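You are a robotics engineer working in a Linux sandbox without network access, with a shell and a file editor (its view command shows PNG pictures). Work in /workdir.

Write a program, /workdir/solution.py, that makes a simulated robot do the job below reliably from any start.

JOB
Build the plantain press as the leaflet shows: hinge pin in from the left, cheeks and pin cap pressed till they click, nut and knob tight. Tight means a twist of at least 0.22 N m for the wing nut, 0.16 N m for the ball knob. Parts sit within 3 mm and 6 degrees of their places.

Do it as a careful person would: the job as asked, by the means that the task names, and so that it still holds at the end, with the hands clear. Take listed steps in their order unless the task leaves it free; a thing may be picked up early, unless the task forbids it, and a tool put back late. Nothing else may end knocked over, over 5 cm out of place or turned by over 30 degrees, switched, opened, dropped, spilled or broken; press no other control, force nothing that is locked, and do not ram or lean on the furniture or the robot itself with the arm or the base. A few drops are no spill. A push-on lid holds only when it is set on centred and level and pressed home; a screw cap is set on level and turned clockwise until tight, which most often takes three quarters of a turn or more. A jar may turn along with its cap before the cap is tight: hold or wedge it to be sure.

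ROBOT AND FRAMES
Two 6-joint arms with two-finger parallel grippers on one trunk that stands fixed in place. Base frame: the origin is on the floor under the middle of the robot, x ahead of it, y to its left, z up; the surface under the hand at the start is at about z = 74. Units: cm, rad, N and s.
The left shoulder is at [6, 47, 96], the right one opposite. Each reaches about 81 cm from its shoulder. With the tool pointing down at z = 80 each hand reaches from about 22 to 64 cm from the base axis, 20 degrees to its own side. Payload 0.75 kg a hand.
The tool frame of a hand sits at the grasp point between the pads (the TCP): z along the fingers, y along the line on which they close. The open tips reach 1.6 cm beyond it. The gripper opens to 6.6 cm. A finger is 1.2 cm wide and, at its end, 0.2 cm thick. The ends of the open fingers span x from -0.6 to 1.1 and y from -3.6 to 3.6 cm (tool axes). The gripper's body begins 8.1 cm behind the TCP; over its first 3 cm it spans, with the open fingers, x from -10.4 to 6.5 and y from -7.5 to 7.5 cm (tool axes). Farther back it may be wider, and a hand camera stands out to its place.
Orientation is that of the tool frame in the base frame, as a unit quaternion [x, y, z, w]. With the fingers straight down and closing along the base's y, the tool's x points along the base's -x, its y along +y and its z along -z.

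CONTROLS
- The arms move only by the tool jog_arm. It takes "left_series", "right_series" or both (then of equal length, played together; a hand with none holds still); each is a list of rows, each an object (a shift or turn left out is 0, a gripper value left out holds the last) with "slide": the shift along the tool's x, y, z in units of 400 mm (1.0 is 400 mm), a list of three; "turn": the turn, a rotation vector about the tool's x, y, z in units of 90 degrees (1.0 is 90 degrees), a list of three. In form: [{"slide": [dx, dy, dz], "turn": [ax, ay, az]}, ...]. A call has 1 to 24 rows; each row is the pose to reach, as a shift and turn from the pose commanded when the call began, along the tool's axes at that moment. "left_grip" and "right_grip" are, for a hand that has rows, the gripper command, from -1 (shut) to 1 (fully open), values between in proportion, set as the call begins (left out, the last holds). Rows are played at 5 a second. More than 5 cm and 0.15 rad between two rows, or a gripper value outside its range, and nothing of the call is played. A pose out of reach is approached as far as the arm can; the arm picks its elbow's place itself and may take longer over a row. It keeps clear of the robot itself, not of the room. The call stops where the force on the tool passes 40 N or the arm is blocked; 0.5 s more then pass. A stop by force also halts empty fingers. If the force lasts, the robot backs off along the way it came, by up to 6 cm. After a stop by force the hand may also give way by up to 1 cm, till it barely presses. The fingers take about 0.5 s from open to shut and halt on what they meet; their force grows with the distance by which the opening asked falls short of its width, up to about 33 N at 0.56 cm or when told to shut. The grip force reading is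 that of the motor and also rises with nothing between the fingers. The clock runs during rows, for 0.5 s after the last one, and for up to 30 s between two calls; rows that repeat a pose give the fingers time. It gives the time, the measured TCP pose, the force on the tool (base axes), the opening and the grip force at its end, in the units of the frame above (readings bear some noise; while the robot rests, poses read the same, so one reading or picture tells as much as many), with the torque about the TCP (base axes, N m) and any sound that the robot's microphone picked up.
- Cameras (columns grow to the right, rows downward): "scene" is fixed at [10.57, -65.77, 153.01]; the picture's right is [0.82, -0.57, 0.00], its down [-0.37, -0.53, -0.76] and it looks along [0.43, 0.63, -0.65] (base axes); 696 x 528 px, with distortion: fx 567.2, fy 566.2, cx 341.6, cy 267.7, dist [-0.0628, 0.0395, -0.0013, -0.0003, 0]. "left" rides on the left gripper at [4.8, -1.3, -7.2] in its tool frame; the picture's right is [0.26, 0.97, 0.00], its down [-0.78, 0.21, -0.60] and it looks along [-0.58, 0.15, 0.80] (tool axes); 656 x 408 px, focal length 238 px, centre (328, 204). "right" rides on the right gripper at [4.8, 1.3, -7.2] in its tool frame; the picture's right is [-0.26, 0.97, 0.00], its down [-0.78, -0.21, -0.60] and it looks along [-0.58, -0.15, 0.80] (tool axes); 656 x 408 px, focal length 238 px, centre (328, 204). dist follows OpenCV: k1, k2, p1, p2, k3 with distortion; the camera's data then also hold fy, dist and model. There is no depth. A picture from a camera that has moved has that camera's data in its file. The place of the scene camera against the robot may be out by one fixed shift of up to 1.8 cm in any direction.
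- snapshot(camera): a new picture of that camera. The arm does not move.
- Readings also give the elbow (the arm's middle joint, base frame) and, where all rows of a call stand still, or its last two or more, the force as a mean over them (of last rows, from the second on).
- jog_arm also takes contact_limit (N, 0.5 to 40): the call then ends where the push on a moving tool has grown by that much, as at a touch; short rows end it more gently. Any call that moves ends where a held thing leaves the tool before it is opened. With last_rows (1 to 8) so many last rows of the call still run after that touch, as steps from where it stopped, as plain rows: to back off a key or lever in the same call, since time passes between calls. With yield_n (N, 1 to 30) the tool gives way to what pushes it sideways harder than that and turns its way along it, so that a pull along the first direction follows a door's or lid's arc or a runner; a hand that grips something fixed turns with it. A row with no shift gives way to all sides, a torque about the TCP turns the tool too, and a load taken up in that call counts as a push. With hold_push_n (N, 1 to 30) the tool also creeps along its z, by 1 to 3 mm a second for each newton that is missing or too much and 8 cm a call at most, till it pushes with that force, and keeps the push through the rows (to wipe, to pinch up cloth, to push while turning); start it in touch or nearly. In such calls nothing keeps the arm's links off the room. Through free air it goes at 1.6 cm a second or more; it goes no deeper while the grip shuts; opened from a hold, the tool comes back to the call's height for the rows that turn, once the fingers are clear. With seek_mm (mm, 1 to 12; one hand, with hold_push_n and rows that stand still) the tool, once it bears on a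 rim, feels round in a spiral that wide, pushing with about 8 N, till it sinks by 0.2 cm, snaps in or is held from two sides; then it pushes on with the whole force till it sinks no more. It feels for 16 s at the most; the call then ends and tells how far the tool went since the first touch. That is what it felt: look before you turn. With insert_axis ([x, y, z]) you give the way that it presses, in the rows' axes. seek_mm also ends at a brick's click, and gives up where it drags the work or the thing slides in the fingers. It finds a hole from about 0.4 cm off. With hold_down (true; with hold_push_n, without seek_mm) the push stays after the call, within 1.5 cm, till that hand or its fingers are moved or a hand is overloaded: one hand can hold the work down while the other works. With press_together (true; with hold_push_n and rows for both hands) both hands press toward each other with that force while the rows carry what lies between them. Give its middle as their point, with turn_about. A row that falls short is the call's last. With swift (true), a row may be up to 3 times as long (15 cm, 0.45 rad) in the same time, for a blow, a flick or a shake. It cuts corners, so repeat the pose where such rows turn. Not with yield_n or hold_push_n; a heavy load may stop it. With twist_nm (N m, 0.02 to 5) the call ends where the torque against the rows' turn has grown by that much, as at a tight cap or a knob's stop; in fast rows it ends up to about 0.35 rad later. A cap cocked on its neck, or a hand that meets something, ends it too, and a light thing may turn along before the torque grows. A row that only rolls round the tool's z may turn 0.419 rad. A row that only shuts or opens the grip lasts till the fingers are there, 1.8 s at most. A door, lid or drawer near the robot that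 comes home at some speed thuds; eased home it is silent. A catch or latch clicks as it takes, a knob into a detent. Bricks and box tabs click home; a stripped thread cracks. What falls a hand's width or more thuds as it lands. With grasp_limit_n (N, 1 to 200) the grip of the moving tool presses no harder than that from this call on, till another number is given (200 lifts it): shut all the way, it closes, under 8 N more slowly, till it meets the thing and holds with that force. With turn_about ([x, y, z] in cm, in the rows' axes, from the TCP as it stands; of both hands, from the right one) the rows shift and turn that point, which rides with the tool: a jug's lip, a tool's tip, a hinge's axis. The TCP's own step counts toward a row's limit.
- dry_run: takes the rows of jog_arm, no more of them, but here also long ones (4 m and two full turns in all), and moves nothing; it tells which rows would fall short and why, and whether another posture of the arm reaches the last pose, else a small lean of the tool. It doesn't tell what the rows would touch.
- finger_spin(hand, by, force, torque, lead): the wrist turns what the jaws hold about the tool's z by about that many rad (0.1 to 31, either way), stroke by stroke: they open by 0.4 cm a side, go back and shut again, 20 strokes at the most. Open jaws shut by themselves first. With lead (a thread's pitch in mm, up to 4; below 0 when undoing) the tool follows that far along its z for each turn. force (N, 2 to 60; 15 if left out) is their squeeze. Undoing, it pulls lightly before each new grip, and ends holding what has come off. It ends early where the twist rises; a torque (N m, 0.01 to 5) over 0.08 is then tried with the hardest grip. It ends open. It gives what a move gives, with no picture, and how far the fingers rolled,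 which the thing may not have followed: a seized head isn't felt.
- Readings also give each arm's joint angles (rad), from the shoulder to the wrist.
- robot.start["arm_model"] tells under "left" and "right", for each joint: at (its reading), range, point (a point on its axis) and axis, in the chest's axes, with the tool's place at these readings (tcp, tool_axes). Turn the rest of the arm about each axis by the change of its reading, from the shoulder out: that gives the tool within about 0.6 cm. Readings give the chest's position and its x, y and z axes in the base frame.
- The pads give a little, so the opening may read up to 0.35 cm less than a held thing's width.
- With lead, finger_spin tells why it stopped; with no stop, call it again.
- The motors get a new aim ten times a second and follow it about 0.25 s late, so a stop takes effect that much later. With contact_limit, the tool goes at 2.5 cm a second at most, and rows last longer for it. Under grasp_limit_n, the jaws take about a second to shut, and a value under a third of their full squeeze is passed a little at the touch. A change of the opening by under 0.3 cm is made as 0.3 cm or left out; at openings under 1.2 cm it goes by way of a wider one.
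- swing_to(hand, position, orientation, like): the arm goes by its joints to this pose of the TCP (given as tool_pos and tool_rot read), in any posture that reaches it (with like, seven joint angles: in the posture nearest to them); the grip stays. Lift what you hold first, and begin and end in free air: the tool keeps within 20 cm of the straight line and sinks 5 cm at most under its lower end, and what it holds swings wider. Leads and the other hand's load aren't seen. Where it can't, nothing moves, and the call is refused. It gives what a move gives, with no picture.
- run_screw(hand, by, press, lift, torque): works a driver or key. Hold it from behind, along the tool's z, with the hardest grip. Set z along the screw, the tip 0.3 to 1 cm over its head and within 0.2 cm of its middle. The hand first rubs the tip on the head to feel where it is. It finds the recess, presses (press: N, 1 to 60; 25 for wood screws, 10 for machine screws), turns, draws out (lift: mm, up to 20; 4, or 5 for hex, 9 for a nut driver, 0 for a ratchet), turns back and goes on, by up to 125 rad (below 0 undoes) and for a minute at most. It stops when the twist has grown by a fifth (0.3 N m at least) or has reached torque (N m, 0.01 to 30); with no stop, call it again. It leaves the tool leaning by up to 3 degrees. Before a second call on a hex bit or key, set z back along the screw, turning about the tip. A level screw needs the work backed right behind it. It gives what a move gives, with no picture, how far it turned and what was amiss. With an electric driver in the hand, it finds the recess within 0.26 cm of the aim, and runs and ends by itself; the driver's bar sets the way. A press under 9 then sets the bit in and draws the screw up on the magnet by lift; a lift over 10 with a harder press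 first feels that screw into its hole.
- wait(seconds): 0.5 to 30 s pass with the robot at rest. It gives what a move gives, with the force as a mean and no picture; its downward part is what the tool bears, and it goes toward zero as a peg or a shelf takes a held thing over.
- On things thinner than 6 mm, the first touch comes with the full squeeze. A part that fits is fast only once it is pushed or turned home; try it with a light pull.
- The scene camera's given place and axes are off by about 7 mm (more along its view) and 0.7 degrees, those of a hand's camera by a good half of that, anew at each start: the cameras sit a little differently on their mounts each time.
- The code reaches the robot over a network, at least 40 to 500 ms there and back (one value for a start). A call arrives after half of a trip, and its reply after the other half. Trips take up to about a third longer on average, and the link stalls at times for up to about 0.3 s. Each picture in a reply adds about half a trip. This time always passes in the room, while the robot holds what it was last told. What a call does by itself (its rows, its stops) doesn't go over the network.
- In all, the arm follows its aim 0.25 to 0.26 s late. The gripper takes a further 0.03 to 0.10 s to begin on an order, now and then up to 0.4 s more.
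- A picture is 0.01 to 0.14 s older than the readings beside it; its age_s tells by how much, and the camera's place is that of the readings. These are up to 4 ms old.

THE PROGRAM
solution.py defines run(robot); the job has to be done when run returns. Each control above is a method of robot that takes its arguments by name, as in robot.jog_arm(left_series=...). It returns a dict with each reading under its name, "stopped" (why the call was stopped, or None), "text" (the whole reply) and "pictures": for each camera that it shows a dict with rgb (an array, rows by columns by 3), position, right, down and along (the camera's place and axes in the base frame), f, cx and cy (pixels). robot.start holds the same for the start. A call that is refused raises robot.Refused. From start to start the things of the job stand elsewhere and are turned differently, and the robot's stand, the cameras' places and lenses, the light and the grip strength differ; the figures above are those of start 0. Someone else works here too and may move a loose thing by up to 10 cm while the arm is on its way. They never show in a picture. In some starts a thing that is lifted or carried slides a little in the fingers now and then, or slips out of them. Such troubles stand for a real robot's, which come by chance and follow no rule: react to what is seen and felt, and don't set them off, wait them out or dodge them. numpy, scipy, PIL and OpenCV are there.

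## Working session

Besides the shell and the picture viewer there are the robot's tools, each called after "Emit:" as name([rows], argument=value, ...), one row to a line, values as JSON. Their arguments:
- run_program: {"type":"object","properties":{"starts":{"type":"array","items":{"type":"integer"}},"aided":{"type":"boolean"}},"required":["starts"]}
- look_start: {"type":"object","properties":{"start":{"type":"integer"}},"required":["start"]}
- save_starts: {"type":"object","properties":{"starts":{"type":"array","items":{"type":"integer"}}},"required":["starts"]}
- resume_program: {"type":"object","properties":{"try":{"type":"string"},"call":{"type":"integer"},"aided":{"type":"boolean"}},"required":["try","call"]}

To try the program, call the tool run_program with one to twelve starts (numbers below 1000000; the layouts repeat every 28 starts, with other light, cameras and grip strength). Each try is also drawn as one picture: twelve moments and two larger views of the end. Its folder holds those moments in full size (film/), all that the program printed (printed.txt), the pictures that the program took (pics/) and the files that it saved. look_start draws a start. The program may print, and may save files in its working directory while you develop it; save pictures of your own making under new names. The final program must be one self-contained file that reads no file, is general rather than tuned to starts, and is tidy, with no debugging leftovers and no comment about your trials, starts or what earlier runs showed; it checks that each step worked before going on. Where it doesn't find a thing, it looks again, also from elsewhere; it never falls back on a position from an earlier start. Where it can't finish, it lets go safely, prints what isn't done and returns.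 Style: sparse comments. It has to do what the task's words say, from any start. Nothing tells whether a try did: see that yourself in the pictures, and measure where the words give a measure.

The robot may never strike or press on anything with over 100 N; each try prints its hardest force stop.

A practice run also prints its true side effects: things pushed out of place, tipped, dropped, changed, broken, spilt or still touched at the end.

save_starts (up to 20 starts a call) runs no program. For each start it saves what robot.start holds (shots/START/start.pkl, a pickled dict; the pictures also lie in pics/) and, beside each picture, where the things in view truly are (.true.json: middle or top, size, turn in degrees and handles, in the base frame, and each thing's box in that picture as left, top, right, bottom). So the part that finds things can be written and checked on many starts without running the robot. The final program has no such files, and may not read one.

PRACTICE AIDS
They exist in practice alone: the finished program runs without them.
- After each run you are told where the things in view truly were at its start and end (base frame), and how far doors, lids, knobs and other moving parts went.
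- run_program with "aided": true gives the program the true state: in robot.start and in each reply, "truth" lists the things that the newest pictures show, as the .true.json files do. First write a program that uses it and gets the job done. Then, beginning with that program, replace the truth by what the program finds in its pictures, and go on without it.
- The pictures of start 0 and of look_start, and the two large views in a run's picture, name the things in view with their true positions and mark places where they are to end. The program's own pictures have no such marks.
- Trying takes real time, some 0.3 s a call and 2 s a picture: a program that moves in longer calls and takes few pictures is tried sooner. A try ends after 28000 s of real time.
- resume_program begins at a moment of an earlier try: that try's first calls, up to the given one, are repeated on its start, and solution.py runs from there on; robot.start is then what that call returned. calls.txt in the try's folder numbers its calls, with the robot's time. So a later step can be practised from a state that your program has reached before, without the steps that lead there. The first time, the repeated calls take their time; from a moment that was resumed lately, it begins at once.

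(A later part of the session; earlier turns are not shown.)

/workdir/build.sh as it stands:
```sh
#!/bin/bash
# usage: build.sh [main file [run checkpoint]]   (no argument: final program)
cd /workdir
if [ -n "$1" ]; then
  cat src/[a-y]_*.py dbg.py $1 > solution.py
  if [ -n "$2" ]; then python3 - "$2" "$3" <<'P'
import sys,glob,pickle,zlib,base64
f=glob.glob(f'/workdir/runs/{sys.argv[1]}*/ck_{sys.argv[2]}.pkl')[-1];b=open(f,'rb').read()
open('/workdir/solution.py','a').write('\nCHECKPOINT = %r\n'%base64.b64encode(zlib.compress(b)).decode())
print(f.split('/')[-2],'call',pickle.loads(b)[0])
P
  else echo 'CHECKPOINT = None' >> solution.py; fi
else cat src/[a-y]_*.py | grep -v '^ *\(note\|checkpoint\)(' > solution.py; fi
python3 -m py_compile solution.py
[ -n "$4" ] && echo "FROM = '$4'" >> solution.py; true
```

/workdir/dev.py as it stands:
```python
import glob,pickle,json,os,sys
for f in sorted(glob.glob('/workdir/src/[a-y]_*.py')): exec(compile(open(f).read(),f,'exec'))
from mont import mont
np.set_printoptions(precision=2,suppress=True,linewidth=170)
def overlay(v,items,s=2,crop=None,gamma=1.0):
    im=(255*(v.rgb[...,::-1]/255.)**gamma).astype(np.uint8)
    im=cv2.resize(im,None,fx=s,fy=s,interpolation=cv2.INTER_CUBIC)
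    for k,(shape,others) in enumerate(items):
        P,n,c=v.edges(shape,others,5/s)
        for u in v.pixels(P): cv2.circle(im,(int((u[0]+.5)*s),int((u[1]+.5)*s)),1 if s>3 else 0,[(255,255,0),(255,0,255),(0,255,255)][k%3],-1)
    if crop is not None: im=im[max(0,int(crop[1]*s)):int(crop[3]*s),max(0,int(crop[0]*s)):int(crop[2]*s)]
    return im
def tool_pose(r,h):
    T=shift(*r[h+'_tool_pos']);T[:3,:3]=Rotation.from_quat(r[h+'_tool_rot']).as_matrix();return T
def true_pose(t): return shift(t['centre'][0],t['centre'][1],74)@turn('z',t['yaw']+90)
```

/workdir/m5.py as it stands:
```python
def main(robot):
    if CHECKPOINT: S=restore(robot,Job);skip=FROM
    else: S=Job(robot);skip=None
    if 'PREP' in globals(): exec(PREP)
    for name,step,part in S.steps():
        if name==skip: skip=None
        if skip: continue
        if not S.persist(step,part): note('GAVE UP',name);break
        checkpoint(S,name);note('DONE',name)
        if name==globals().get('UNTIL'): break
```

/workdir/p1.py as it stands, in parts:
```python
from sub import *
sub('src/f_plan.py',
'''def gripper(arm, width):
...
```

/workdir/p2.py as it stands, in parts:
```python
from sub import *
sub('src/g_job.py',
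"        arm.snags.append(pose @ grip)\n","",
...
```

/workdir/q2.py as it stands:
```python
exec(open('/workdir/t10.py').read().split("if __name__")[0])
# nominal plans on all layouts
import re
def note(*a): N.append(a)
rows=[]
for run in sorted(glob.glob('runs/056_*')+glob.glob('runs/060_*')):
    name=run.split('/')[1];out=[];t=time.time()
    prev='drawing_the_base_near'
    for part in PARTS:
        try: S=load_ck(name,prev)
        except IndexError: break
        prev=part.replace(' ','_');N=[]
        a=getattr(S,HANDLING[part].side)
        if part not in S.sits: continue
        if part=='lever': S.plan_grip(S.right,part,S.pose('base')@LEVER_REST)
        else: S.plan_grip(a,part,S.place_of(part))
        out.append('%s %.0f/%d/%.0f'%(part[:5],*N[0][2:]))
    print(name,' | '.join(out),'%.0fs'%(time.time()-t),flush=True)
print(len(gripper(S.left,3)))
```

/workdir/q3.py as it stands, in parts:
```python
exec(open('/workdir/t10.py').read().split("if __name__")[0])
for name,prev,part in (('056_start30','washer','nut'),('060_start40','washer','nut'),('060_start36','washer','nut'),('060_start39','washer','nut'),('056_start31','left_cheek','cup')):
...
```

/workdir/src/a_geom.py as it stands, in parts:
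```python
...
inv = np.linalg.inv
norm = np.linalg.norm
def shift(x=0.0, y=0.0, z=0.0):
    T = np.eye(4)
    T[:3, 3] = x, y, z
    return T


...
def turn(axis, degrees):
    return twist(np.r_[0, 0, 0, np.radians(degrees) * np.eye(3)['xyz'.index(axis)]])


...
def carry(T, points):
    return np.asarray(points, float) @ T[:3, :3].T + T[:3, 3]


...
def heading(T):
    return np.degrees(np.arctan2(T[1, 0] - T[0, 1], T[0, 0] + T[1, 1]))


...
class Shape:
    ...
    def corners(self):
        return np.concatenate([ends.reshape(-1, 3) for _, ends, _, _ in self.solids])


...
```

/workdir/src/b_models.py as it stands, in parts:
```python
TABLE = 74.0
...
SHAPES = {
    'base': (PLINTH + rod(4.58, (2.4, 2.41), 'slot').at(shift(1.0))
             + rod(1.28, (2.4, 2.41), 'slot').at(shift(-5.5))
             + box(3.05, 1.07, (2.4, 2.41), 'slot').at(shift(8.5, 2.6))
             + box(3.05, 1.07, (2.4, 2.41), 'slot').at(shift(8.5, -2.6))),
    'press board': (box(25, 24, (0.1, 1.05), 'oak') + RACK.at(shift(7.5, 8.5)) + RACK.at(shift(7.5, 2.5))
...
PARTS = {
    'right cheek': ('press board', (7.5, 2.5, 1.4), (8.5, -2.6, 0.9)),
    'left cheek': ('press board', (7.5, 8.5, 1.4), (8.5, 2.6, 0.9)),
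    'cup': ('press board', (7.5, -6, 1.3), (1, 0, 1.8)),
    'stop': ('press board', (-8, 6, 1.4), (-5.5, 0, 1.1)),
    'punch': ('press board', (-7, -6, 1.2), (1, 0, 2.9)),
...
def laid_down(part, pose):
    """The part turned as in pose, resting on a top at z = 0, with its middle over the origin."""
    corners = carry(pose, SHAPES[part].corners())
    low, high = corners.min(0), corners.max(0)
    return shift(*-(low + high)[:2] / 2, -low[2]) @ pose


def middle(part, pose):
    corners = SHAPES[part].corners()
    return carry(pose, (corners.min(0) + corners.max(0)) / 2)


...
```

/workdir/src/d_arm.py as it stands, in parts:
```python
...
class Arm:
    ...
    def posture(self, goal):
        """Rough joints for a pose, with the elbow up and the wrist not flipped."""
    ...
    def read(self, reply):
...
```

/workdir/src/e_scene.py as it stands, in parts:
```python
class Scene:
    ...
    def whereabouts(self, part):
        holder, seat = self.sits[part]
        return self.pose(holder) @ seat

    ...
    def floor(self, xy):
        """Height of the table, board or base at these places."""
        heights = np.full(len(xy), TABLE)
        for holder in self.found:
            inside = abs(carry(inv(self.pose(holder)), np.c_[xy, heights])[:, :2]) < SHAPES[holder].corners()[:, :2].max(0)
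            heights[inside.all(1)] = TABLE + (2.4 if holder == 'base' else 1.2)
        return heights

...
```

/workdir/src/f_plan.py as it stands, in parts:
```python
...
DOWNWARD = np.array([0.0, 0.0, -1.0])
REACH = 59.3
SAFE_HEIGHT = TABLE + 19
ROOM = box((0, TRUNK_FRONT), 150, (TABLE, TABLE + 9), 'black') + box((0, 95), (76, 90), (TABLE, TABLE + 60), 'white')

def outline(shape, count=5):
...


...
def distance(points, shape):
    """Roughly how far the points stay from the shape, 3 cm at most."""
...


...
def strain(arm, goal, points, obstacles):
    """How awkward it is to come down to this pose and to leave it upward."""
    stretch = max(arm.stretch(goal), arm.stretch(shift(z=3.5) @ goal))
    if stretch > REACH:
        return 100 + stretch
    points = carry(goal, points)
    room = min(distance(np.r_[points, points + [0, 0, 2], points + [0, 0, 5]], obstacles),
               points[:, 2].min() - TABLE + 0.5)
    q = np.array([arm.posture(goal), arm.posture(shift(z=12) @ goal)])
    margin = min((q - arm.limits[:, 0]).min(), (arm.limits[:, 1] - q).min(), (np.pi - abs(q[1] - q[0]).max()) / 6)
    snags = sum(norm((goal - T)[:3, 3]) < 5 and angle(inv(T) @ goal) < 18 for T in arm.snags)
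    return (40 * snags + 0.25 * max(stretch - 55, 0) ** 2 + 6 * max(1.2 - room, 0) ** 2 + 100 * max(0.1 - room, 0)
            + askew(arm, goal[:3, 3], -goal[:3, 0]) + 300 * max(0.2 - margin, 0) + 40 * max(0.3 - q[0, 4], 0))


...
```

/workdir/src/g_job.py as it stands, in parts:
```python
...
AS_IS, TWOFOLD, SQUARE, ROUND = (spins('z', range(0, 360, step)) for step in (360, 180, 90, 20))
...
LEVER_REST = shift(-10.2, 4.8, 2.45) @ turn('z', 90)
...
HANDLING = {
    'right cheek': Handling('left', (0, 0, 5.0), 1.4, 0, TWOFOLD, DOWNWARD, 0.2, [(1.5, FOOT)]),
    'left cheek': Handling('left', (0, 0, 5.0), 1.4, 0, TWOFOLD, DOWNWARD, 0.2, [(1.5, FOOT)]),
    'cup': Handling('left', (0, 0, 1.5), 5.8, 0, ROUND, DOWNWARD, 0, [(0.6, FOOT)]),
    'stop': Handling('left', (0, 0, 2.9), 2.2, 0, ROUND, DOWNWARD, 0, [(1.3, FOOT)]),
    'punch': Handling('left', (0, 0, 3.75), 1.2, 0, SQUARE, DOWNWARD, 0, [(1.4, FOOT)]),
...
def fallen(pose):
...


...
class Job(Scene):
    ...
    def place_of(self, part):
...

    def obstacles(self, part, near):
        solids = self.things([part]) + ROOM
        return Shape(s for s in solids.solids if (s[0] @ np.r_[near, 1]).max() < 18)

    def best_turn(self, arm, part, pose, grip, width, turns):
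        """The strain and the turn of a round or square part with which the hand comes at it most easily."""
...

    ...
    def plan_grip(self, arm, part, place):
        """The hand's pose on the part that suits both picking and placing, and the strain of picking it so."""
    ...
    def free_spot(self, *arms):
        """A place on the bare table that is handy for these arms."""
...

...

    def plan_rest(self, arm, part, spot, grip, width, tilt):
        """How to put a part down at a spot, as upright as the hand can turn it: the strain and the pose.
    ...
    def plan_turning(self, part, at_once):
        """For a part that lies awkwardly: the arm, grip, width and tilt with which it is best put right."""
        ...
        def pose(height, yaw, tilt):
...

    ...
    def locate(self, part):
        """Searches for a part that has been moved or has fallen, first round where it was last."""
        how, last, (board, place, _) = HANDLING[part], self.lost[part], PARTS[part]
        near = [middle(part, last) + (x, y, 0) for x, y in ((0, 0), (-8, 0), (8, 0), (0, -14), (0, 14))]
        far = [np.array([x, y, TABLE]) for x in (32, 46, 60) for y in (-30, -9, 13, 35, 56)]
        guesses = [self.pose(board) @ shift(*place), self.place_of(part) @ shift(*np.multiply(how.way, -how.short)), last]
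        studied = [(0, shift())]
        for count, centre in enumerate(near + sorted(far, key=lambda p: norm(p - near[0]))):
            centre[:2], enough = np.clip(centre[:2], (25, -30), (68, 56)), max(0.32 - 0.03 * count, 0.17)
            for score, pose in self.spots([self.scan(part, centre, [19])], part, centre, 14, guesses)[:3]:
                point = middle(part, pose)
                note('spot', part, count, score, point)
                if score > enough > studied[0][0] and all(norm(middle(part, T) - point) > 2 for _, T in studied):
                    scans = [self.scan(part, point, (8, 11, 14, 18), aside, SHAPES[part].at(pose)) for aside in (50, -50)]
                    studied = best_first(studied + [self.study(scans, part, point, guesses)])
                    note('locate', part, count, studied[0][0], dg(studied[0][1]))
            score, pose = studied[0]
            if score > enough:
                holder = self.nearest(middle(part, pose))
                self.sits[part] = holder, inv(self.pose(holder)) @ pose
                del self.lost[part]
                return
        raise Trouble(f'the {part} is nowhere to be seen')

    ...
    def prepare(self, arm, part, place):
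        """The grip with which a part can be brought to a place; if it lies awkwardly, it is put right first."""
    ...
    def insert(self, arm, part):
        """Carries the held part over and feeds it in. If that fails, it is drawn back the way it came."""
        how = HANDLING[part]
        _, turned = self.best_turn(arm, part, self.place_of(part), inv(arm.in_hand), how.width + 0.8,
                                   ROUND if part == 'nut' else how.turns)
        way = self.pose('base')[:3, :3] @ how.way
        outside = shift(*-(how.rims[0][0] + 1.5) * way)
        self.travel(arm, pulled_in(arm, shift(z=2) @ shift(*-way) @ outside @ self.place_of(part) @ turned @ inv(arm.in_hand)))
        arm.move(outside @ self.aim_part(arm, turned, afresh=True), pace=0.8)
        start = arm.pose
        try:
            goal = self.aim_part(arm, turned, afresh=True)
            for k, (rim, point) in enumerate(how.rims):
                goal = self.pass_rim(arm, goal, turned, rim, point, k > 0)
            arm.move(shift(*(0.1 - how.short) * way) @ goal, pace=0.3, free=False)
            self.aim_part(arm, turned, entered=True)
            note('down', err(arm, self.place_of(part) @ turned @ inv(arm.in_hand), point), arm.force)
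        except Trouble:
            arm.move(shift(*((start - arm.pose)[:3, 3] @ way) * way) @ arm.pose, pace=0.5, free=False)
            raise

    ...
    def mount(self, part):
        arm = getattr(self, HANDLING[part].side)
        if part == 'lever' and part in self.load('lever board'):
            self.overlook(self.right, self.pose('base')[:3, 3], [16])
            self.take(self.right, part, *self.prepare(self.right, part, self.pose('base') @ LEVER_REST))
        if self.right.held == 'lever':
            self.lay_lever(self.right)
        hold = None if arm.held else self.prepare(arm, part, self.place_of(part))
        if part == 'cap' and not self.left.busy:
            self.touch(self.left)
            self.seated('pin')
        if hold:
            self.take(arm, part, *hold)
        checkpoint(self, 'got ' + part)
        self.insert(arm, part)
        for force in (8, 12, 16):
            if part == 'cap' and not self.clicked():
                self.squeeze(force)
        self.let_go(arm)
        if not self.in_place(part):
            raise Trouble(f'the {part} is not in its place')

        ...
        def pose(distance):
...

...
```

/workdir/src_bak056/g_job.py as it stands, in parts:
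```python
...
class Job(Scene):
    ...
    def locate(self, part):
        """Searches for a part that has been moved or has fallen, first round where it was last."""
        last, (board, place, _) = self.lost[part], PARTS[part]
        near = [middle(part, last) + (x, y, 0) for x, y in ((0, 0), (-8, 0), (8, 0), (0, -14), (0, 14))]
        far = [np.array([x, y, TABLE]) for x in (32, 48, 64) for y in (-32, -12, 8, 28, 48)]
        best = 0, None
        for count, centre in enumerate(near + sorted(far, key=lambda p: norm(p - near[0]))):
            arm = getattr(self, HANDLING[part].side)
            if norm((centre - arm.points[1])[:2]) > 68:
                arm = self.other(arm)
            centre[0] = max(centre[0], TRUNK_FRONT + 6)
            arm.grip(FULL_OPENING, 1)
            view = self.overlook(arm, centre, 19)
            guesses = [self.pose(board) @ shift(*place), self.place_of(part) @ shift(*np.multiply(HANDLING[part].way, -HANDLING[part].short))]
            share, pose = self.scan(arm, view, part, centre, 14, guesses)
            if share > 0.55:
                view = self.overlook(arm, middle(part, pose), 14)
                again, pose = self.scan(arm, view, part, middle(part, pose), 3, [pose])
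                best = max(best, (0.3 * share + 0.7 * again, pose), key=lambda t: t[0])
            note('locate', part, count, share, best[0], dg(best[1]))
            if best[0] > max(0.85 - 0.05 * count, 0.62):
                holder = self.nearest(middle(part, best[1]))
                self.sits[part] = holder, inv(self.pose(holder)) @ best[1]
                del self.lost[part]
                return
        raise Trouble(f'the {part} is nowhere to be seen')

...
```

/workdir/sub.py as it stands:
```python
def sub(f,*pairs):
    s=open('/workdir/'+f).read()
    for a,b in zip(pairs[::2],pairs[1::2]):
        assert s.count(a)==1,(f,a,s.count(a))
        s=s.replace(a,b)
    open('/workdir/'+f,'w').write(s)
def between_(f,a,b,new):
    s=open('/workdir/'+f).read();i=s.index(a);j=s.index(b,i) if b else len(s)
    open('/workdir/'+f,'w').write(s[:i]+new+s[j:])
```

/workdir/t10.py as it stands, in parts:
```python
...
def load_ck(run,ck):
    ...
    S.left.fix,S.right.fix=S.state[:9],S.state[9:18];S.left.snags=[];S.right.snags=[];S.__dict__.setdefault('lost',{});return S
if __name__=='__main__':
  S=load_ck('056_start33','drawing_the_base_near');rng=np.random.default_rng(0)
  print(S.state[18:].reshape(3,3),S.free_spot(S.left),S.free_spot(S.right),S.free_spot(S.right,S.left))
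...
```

```bash
cd /workdir && cat > p3.py <<'E'
from sub import *
sub('src/f_plan.py',
"    margin = min((q - arm.limits[:, 0]).min(), (arm.limits[:, 1] - q).min(), (np.pi - abs(q[1] - q[0]).max()) / 6)\n",
"    margin = min(((q - low) / SPARE).min(), ((high - q) / SPARE).min(), (np.pi - abs(q[1] - q[0]).max()) / 1.2)\n",
"    q = np.array([arm.posture(goal), arm.posture(shift(z=12) @ goal)])\n",
"    q, (low, high) = np.array([arm.posture(goal), arm.posture(shift(z=12) @ goal)]), arm.limits.T\n",
"300 * max(0.2 - margin, 0)","60 * max(1 - margin, 0)",
"REACH = 59.3\n","REACH = 59.3\nSPARE = np.array([0.2, 0.09, 0.2, 0.2, 0.2, 0.2])\n")
sub('src/g_job.py',
'''    def obstacles(self, part, near):
''','''    def release_of(self, part):
        return self.place_of(part) @ shift(*np.multiply(HANDLING[part].way, -HANDLING[part].short))

    def obstacles(self, part, near):
''',
"self.place_of(part) @ shift(*np.multiply(how.way, -how.short)), last]","self.release_of(part), last]",
"        how, last, (board, place, _) = HANDLING[part], self.lost[part], PARTS[part]\n","        last, (board, place, _) = self.lost[part], PARTS[part]\n",
"self.best_turn(arm, part, self.place_of(part), inv(arm.in_hand)","self.best_turn(arm, part, self.release_of(part), inv(arm.in_hand)",
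"self.prepare(arm, part, self.place_of(part))","self.prepare(arm, part, self.release_of(part))")
sub('q2.py',"S.place_of(part)","S.release_of(part)")
E
python3 p3.py; python3 q2.py; grep -h "grip washer" runs/056*/notes.txt runs/053*/notes.txt | cut -d']' -f2 | tr '\n' ';'
```

```text
056_start16 right 0/8/0 | left  0/0/0 | cup 0/12/3 | stop 0/0/0 | punch 0/0/0 | lever 0/28/5 | pin 1/20/3 | cap 1/20/2 | washe 1/28/4 | nut 3/32/1 | knob 0/24/0 4s
056_start25 right 0/12/0 | left  0/0/0 | cup 0/0/3 | stop 0/0/0 | punch 0/0/0 | lever 0/24/4 | pin 2/20/3 | cap 1/20/1 | washe 1/24/4 | nut 3/28/1 | knob 0/16/0 5s
056_start26 right 0/4/0 | left  0/0/0 | cup 0/0/3 | stop 0/0/0 | punch 0/0/0 | lever 0/28/5 | pin 1/20/3 | cap 2/20/2 | washe 1/32/4 | nut 4/32/1 | knob 0/24/0 5s
056_start27 right 0/16/0 | left  0/0/0 | cup 0/0/3 | stop 0/0/0 | punch 0/0/0 | lever 0/20/4 | pin 2/20/3 | cap 1/20/2 | washe 1/20/3 | nut 3/24/1 | knob 0/28/0 5s
056_start28 right 0/4/0 | left  0/4/0 | cup 0/8/3 | stop 0/0/0 | punch 0/0/0 | lever 0/28/5 | pin 1/20/3 | cap 1/20/1 | washe 1/28/4 | nut 3/28/1 | knob 0/28/0 5s
056_start29 right 0/12/0 | left  0/4/0 | cup 0/12/3 | stop 0/0/0 | punch 0/0/0 | lever 0/20/4 | pin 1/20/3 | cap 1/20/2 | washe 1/24/3 | nut 3/28/1 | knob 0/32/0 4s
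056_start30 right 0/20/0 | left  0/16/0 | cup 0/12/3 | stop 0/0/0 | punch 0/0/0 | lever 0/24/4 | pin 2/20/3 | cap 1/20/2 | washe 1/24/3 | nut 9/44/1 | knob 0/44/0 4s
056_start31 right 0/40/0 | left  0/32/0 | cup 2/40/5 | stop 0/0/0 | punch 0/16/0 | lever 0/20/4 | pin 1/20/3 | cap 2/20/2 | washe 1/20/3 | nut 5/24/1 | knob 0/28/0 4s
056_start32 right 0/8/0 | left  0/12/0 | cup 0/8/3 | stop 0/0/0 | punch 0/0/0 | lever 0/32/5 | pin 2/20/3 | cap 1/20/2 | washe 1/28/4 | nut 4/32/1 | knob 0/36/0 5s
056_start33 right 0/20/0 | left  0/12/0 | cup 0/24/4 | stop 0/0/0 | punch 0/0/0 2s
056_start34 right 0/16/0 | left  0/4/0 | cup 0/4/3 | stop 0/0/0 | punch 0/0/0 | lever 0/24/4 | pin 1/20/3 | cap 1/20/2 | washe 1/20/3 | nut 4/24/1 | knob 0/24/0 5s
056_start35 right 0/16/0 | left  0/12/0 | cup 0/24/4 | stop 0/0/0 | punch 0/0/0 | lever 0/20/4 | pin 1/20/3 2s
060_start36 right 0/12/0 | left  0/0/0 | cup 0/0/3 | stop 0/0/0 | punch 0/0/0 | lever 0/24/4 | pin 1/20/3 | cap 1/20/1 | washe 1/28/3 | nut 5/40/1 | knob 0/40/0 4s
060_start37 right 0/16/0 | left  0/12/0 | cup 0/24/4 | stop 0/0/0 | punch 0/0/0 | lever 1/28/5 | pin 1/20/3 | cap 1/20/1 | washe 1/24/4 | nut 3/28/1 | knob 0/24/0 4s
060_start38 right 0/12/0 | left  0/0/0 | cup 0/8/3 | stop 0/0/0 | punch 0/0/0 | lever 0/24/4 | pin 1/20/3 | cap 2/20/2 | washe 1/28/4 | nut 5/32/1 | knob 0/28/0 4s
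060_start39 right 0/8/1 | left  0/4/0 | cup 0/12/3 | stop 0/0/0 | punch 0/0/0 | lever 0/24/5 | pin 1/20/3 | cap 1/20/2 | washe 1/32/4 | nut 4/40/1 | knob 0/40/0 4s
060_start40 right 0/16/0 | left  0/8/0 | cup 0/0/2 | stop 0/0/0 | punch 0/0/0 | lever 0/24/4 | pin 2/20/3 | cap 1/20/2 | washe 1/24/3 | nut 6/40/1 | knob 0/44/0 4s
060_start41 right 0/8/0 | left  0/0/0 | cup 0/0/2 | stop 0/0/0 | punch 0/0/0 | lever 0/28/5 | pin 1/20/3 | cap 1/20/2 | washe 1/24/4 | nut 4/32/1 | knob 0/36/0 4s
060_start42 right 0/4/0 | left  0/0/0 | cup 0/0/3 | stop 0/0/0 | punch 0/0/0 | lever 0/28/5 | pin 1/20/3 | cap 1/20/2 | washe 1/24/4 | nut 3/28/1 | knob 0/20/0 5s
060_start43 right 0/12/0 | left  0/16/0 | cup 0/8/3 | stop 0/0/0 | punch 0/0/0 | lever 0/24/5 | pin 2/20/3 | cap 1/20/2 | washe 1/24/4 | nut 3/28/1 | knob 0/24/0 4s
658
 grip washer 28 0.95 26.91; grip washer 20 0.75 25.89; grip washer 28 0.95 26.98; grip washer 16 0.65 24.33; grip washer 40 1.22 23.9; grip washer 44 1.27 22.19; grip washer 20 0.75 24.86; grip washer 36 1.13 21.42; grip washer 24 0.85 26.61; grip washer 44 1.27 20.06; grip washer 24 0.85 26.64; grip washer 20 0.75 25.73; grip washer 20 0.75 24.94; grip washer 24 0.86 27.16; grip washer 36 1.14 21.13; grip washer 40 1.2 20.39; grip washer 20 0.75 24.86;
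```

```bash
cd /workdir && cat > q4.py <<'E'
exec(open('/workdir/t10.py').read().split("if __name__")[0])
def note(*a): N.append(a)
mode,seed,n=sys.argv[1],int(sys.argv[2]),int(sys.argv[3]);rng=np.random.default_rng(seed)
runs=[r.split('/')[1] for r in sorted(glob.glob('runs/056_*')+glob.glob('runs/060_*')) if '33' not in r and '35' not in r]
names=list(PARTS)
def stable(part,rng):
    c=SHAPES[part].corners();h=ConvexHull(c);com=middle(part,np.eye(4))
    if part=='punch': com=np.array([0,0,2.4])
    if part=='nut': com=np.array([0,0,.85])
    d=rng.normal(size=3);d/=norm(d)
    for _ in range(400):
        p=c[np.argmax(c@d)]-com;g=p-(p@d)*d;d=d-0.02*g/max(norm(g),1e-6);d/=norm(d)
    e=h.equations[np.argmax(h.equations[:,:3]@d)][:3]
    R=np.eye(4);R[:3,:3]=Rotation.align_vectors([[0,0,-1]],[e])[0].as_matrix()
    return laid_down(part,turn('z',rng.uniform(0,360))@R)
res=[]
for k in range(n):
    name=runs[rng.integers(len(runs))];i=rng.integers(len(names));part=names[i]
    S=load_ck(name,names[i-1].replace(' ','_') if i else 'drawing_the_base_near');N=[]
    arm=getattr(S,HANDLING[part].side) if part!='lever' else S.right
    place=S.release_of(part) if part!='lever' else S.pose('base')@LEVER_REST
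    P0=S.whereabouts(part)
    for _ in range(50):
        if mode=='move':
            a=rng.uniform(0,7);xy=middle(part,P0)[:2]+rng.uniform(3,10)*np.array([np.cos(a),np.sin(a)]);R=laid_down(part,turn('z',heading(P0)+rng.uniform(-30,30)))
        else:
            s=rng.uniform(0,1);xy=(middle(part,P0)*(1-s)+s*place[:3,3])[:2]+rng.normal(size=2)*4;R=stable(part,rng)
        pts=carry(shift(*xy,0)@R,outline(SHAPES[part]));fl=S.floor(pts[:,:2])
        P=shift(*xy,fl.max())@R
        if np.ptp(fl)==0 and xy[0]>22 and distance(carry(P,outline(SHAPES[part]))+[0,0,.2],S.obstacles(part,P[:3,3]))>0.1: break
    else: continue
    log=[];ok=False;worst=0
    try:
        for attempt in range(5):
            S.sits[part]='base',inv(S.pose('base'))@P
            if not fallen(P):
                g,c=S.plan_grip(arm,part,place)
                if c<25+15*attempt: log.append('grip %.0f'%c);ok=True;worst=max(worst,c);break
            b,g,w,tilt=S.plan_turning(part,attempt>0);c1=S.best_turn(b,part,P,g,min(w+1.6,6.6),AS_IS)[0]
            c2,P=S.plan_rest(b,part,S.free_spot(b,getattr(S,HANDLING[part].side)),g,w,tilt);log.append('%s %.0f w%.1f rest %.0f up %.2f'%(b.side,c1,w,c2,P[2,2]));worst=max(worst,c1)
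            if 0.75<P[2,2]: P=shift(*middle(part,P)[:2],TABLE)@laid_down(part,turn('z',heading(P)))
    except Trouble as e: log.append(str(e))
    res.append((ok,worst))
    if not ok or worst>20 or len(log)>3: print(name,part,xy.round(0),'z',R[:3,2].round(1),'hd %.0f'%heading(R),log,flush=True)
r=np.array(res);print(mode,len(r),'ok',r[:,0].mean().round(2),'ok&cost<20',(r[:,0]*(r[:,1]<20)).mean().round(2))
E
(timeout 560 python3 q4.py move 1 150 > v/q4m.txt 2>&1 &) ; timeout 560 python3 q4.py drop 2 90 > v/q4d.txt 2>&1; sleep 5; cat v/q4m.txt v/q4d.txt | cut -c1-220
```

```text
056_start31 left cheek [79. 48.] z [0. 0. 1.] hd 29 ['the left cheek lies out of reach']
060_start40 pin [54. 41.] z [0. 0. 1.] hd -6 ['left 45 w1.8 rest 6 up 1.00', 'grip 2']
056_start34 nut [57. -5.] z [0. 0. 1.] hd 29 ['the nut lies out of reach']
056_start32 pin [58. 40.] z [0. 0. 1.] hd -19 ['left 65 w1.8 rest 3 up 1.00', 'grip 20']
056_start30 pin [60. 38.] z [0. 0. 1.] hd -31 ['left 44 w1.8 rest 7 up 1.00', 'grip 2']
056_start31 nut [53. -0.] z [0. 0. 1.] hd 24 ['the nut lies out of reach']
move 150 ok 0.98 ok&cost<20 0.96
056_start27 pin [45. 35.] z [-0.9 -0.  -0.3] hd -174 ['the pin lies out of reach']
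060_start40 pin [45. 14.] z [-0.4 -0.8  0.5] hd -111 ['the pin lies out of reach']
060_start37 lever [32. -0.] z [0. 0. 1.] hd -5 ['left 27 w3.6 rest 2 up 1.00', 'left 2 w3.6 rest 2 up 1.00', 'left 2 w3.6 rest 2 up 1.00', 'left 2 w3.6 rest 2 up 1.00', 'left 2 w3.6 rest 2 up 1.00']
060_start36 pin [41. 33.] z [0.3 0.9 0.3] hd -115 ['the pin lies out of reach']
056_start30 cap [52. -1.] z [0.9 0.4 0. ] hd 111 ['the cap lies out of reach']
056_start16 cup [60. 20.] z [-0.  0. -1.] hd -163 ['left 1 w5.9 rest 16 up -1.00', 'left 4 w5.9 rest 39 up 0.31', 'left 1 w5.8 rest 1 up 1.00', 'grip 0']
060_start37 lever [ 37. -12.] z [ 0.8 -0.5 -0. ] hd 57 ['the lever lies out of reach']
060_start43 nut [40. -0.] z [-1.   0.1  0. ] hd -164 ['the nut lies out of reach']
056_start28 right cheek [56. 33.] z [-0.5 -0.9  0. ] hd 152 ['the right cheek lies out of reach']
056_start29 pin [49. 30.] z [-0.7  0.5 -0.5] hd -41 ['the pin lies out of reach']
056_start32 right cheek [57. 15.] z [0.7 0.7 0. ] hd 132 ['left 26 w4.4 rest 17 up 0.00', 'left 3 w4.4 rest 1 up 1.00', 'grip 0']
060_start40 lever [ 56. -13.] z [ 0.7 -0.7 -0. ] hd 48 ['the lever lies out of reach']
056_start16 pin [47. 36.] z [-0.9 -0.3  0.1] hd 14 ['the pin lies out of reach']
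056_start32 left cheek [56. 37.] z [-0. -0. -1.] hd 0 ['left 0 w4.3 rest 14 up -1.00', 'left 3 w1.4 rest 42 up 0.21', 'left 1 w1.4 rest 0 up 1.00', 'grip 0']
056_start31 lever [ 50. -19.] z [-0.5 -0.8 -0. ] hd -32 ['the lever lies out of reach']
060_start41 cup [53. 26.] z [-0. -0. -1.] hd 0 ['left 2 w5.8 rest 15 up -1.00', 'left 4 w5.8 rest 44 up 0.21', 'left 1 w5.8 rest 1 up 1.00', 'grip 0']
060_start42 lever [ 44. -13.] z [-1.   0.2 -0. ] hd 80 ['the lever lies out of reach']
056_start32 pin [44. 20.] z [0.8 0.2 0.5] hd 18 ['the pin lies out of reach']
056_start34 cap [44. -9.] z [ 0.2  0.7 -0.7] hd -103 ['right 4 w1.8 rest 15 up -0.71', 'right 2 w1.8 rest 25 up 0.69', 'right 1 w1.8 rest 2 up 1.00', 'grip 6']
060_start43 pin [50. 28.] z [ 0.3  0.8 -0.5] hd 73 ['the pin lies out of reach']
056_start32 lever [ 50. -12.] z [ 0.6  0.4 -0.7] hd -55 ['the lever lies out of reach']
060_start43 nut [59. -1.] z [ 0.6 -0.8 -0. ] hd 148 ['left 35 w3.9 rest 65 up -0.22', 'right 5 w3.9 rest 26 up 0.66', 'right 0 w3.9 rest 0 up 1.00', 'grip 6']
056_start29 left cheek [51. 15.] z [ 0.5 -0.9 -0. ] hd -151 ['left 69 w4.3 rest 18 up -0.01', 'left 3 w4.4 rest 0 up 1.00', 'grip 1']
060_start36 cap [40. -1.] z [-0.   0.7 -0.7] hd 94 ['right 5 w2.0 rest 17 up -0.71', 'right 2 w1.8 rest 25 up 0.71', 'right 1 w2.0 rest 1 up 0.71', 'right 1 w2.0 rest 1 up 0.71', 'right 1 w2.0 rest 1 up 0.71']
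056_start30 stop [48. 36.] z [1.  0.3 0. ] hd -91 ['left 28 w2.2 rest 1 up 1.00', 'grip 0']
060_start43 cup [47. 17.] z [-0.  0. -1.] hd 0 ['left 2 w5.8 rest 16 up -1.00', 'left 1 w5.8 rest 41 up 0.21', 'left 1 w5.8 rest 1 up 1.00', 'grip 0']
056_start27 pin [45. 16.] z [-0.1 -0.3 -0.9] hd 61 ['left 1 w1.8 rest 16 up -0.94', 'left 2 w1.8 rest 34 up 0.44', 'left 1 w2.6 rest 3 up 1.00', 'grip 1']
060_start43 knob [ 61. -14.] z [ 0.3 -0.9  0.2] hd 133 ['the knob lies out of reach']
060_start41 right cheek [52. 14.] z [ 0. -1. -0.] hd 1 ['the right cheek lies out of reach']
060_start40 pin [44. 35.] z [-0.2 -0.3 -0.9] hd 49 ['left 3 w1.8 rest 16 up -0.94', 'left 4 w1.8 rest 36 up 0.34', 'left 0 w2.2 rest 3 up 1.00', 'grip 1']
```

```bash
cd /workdir && ./build.sh m5.py
```

```text
(no output)
```

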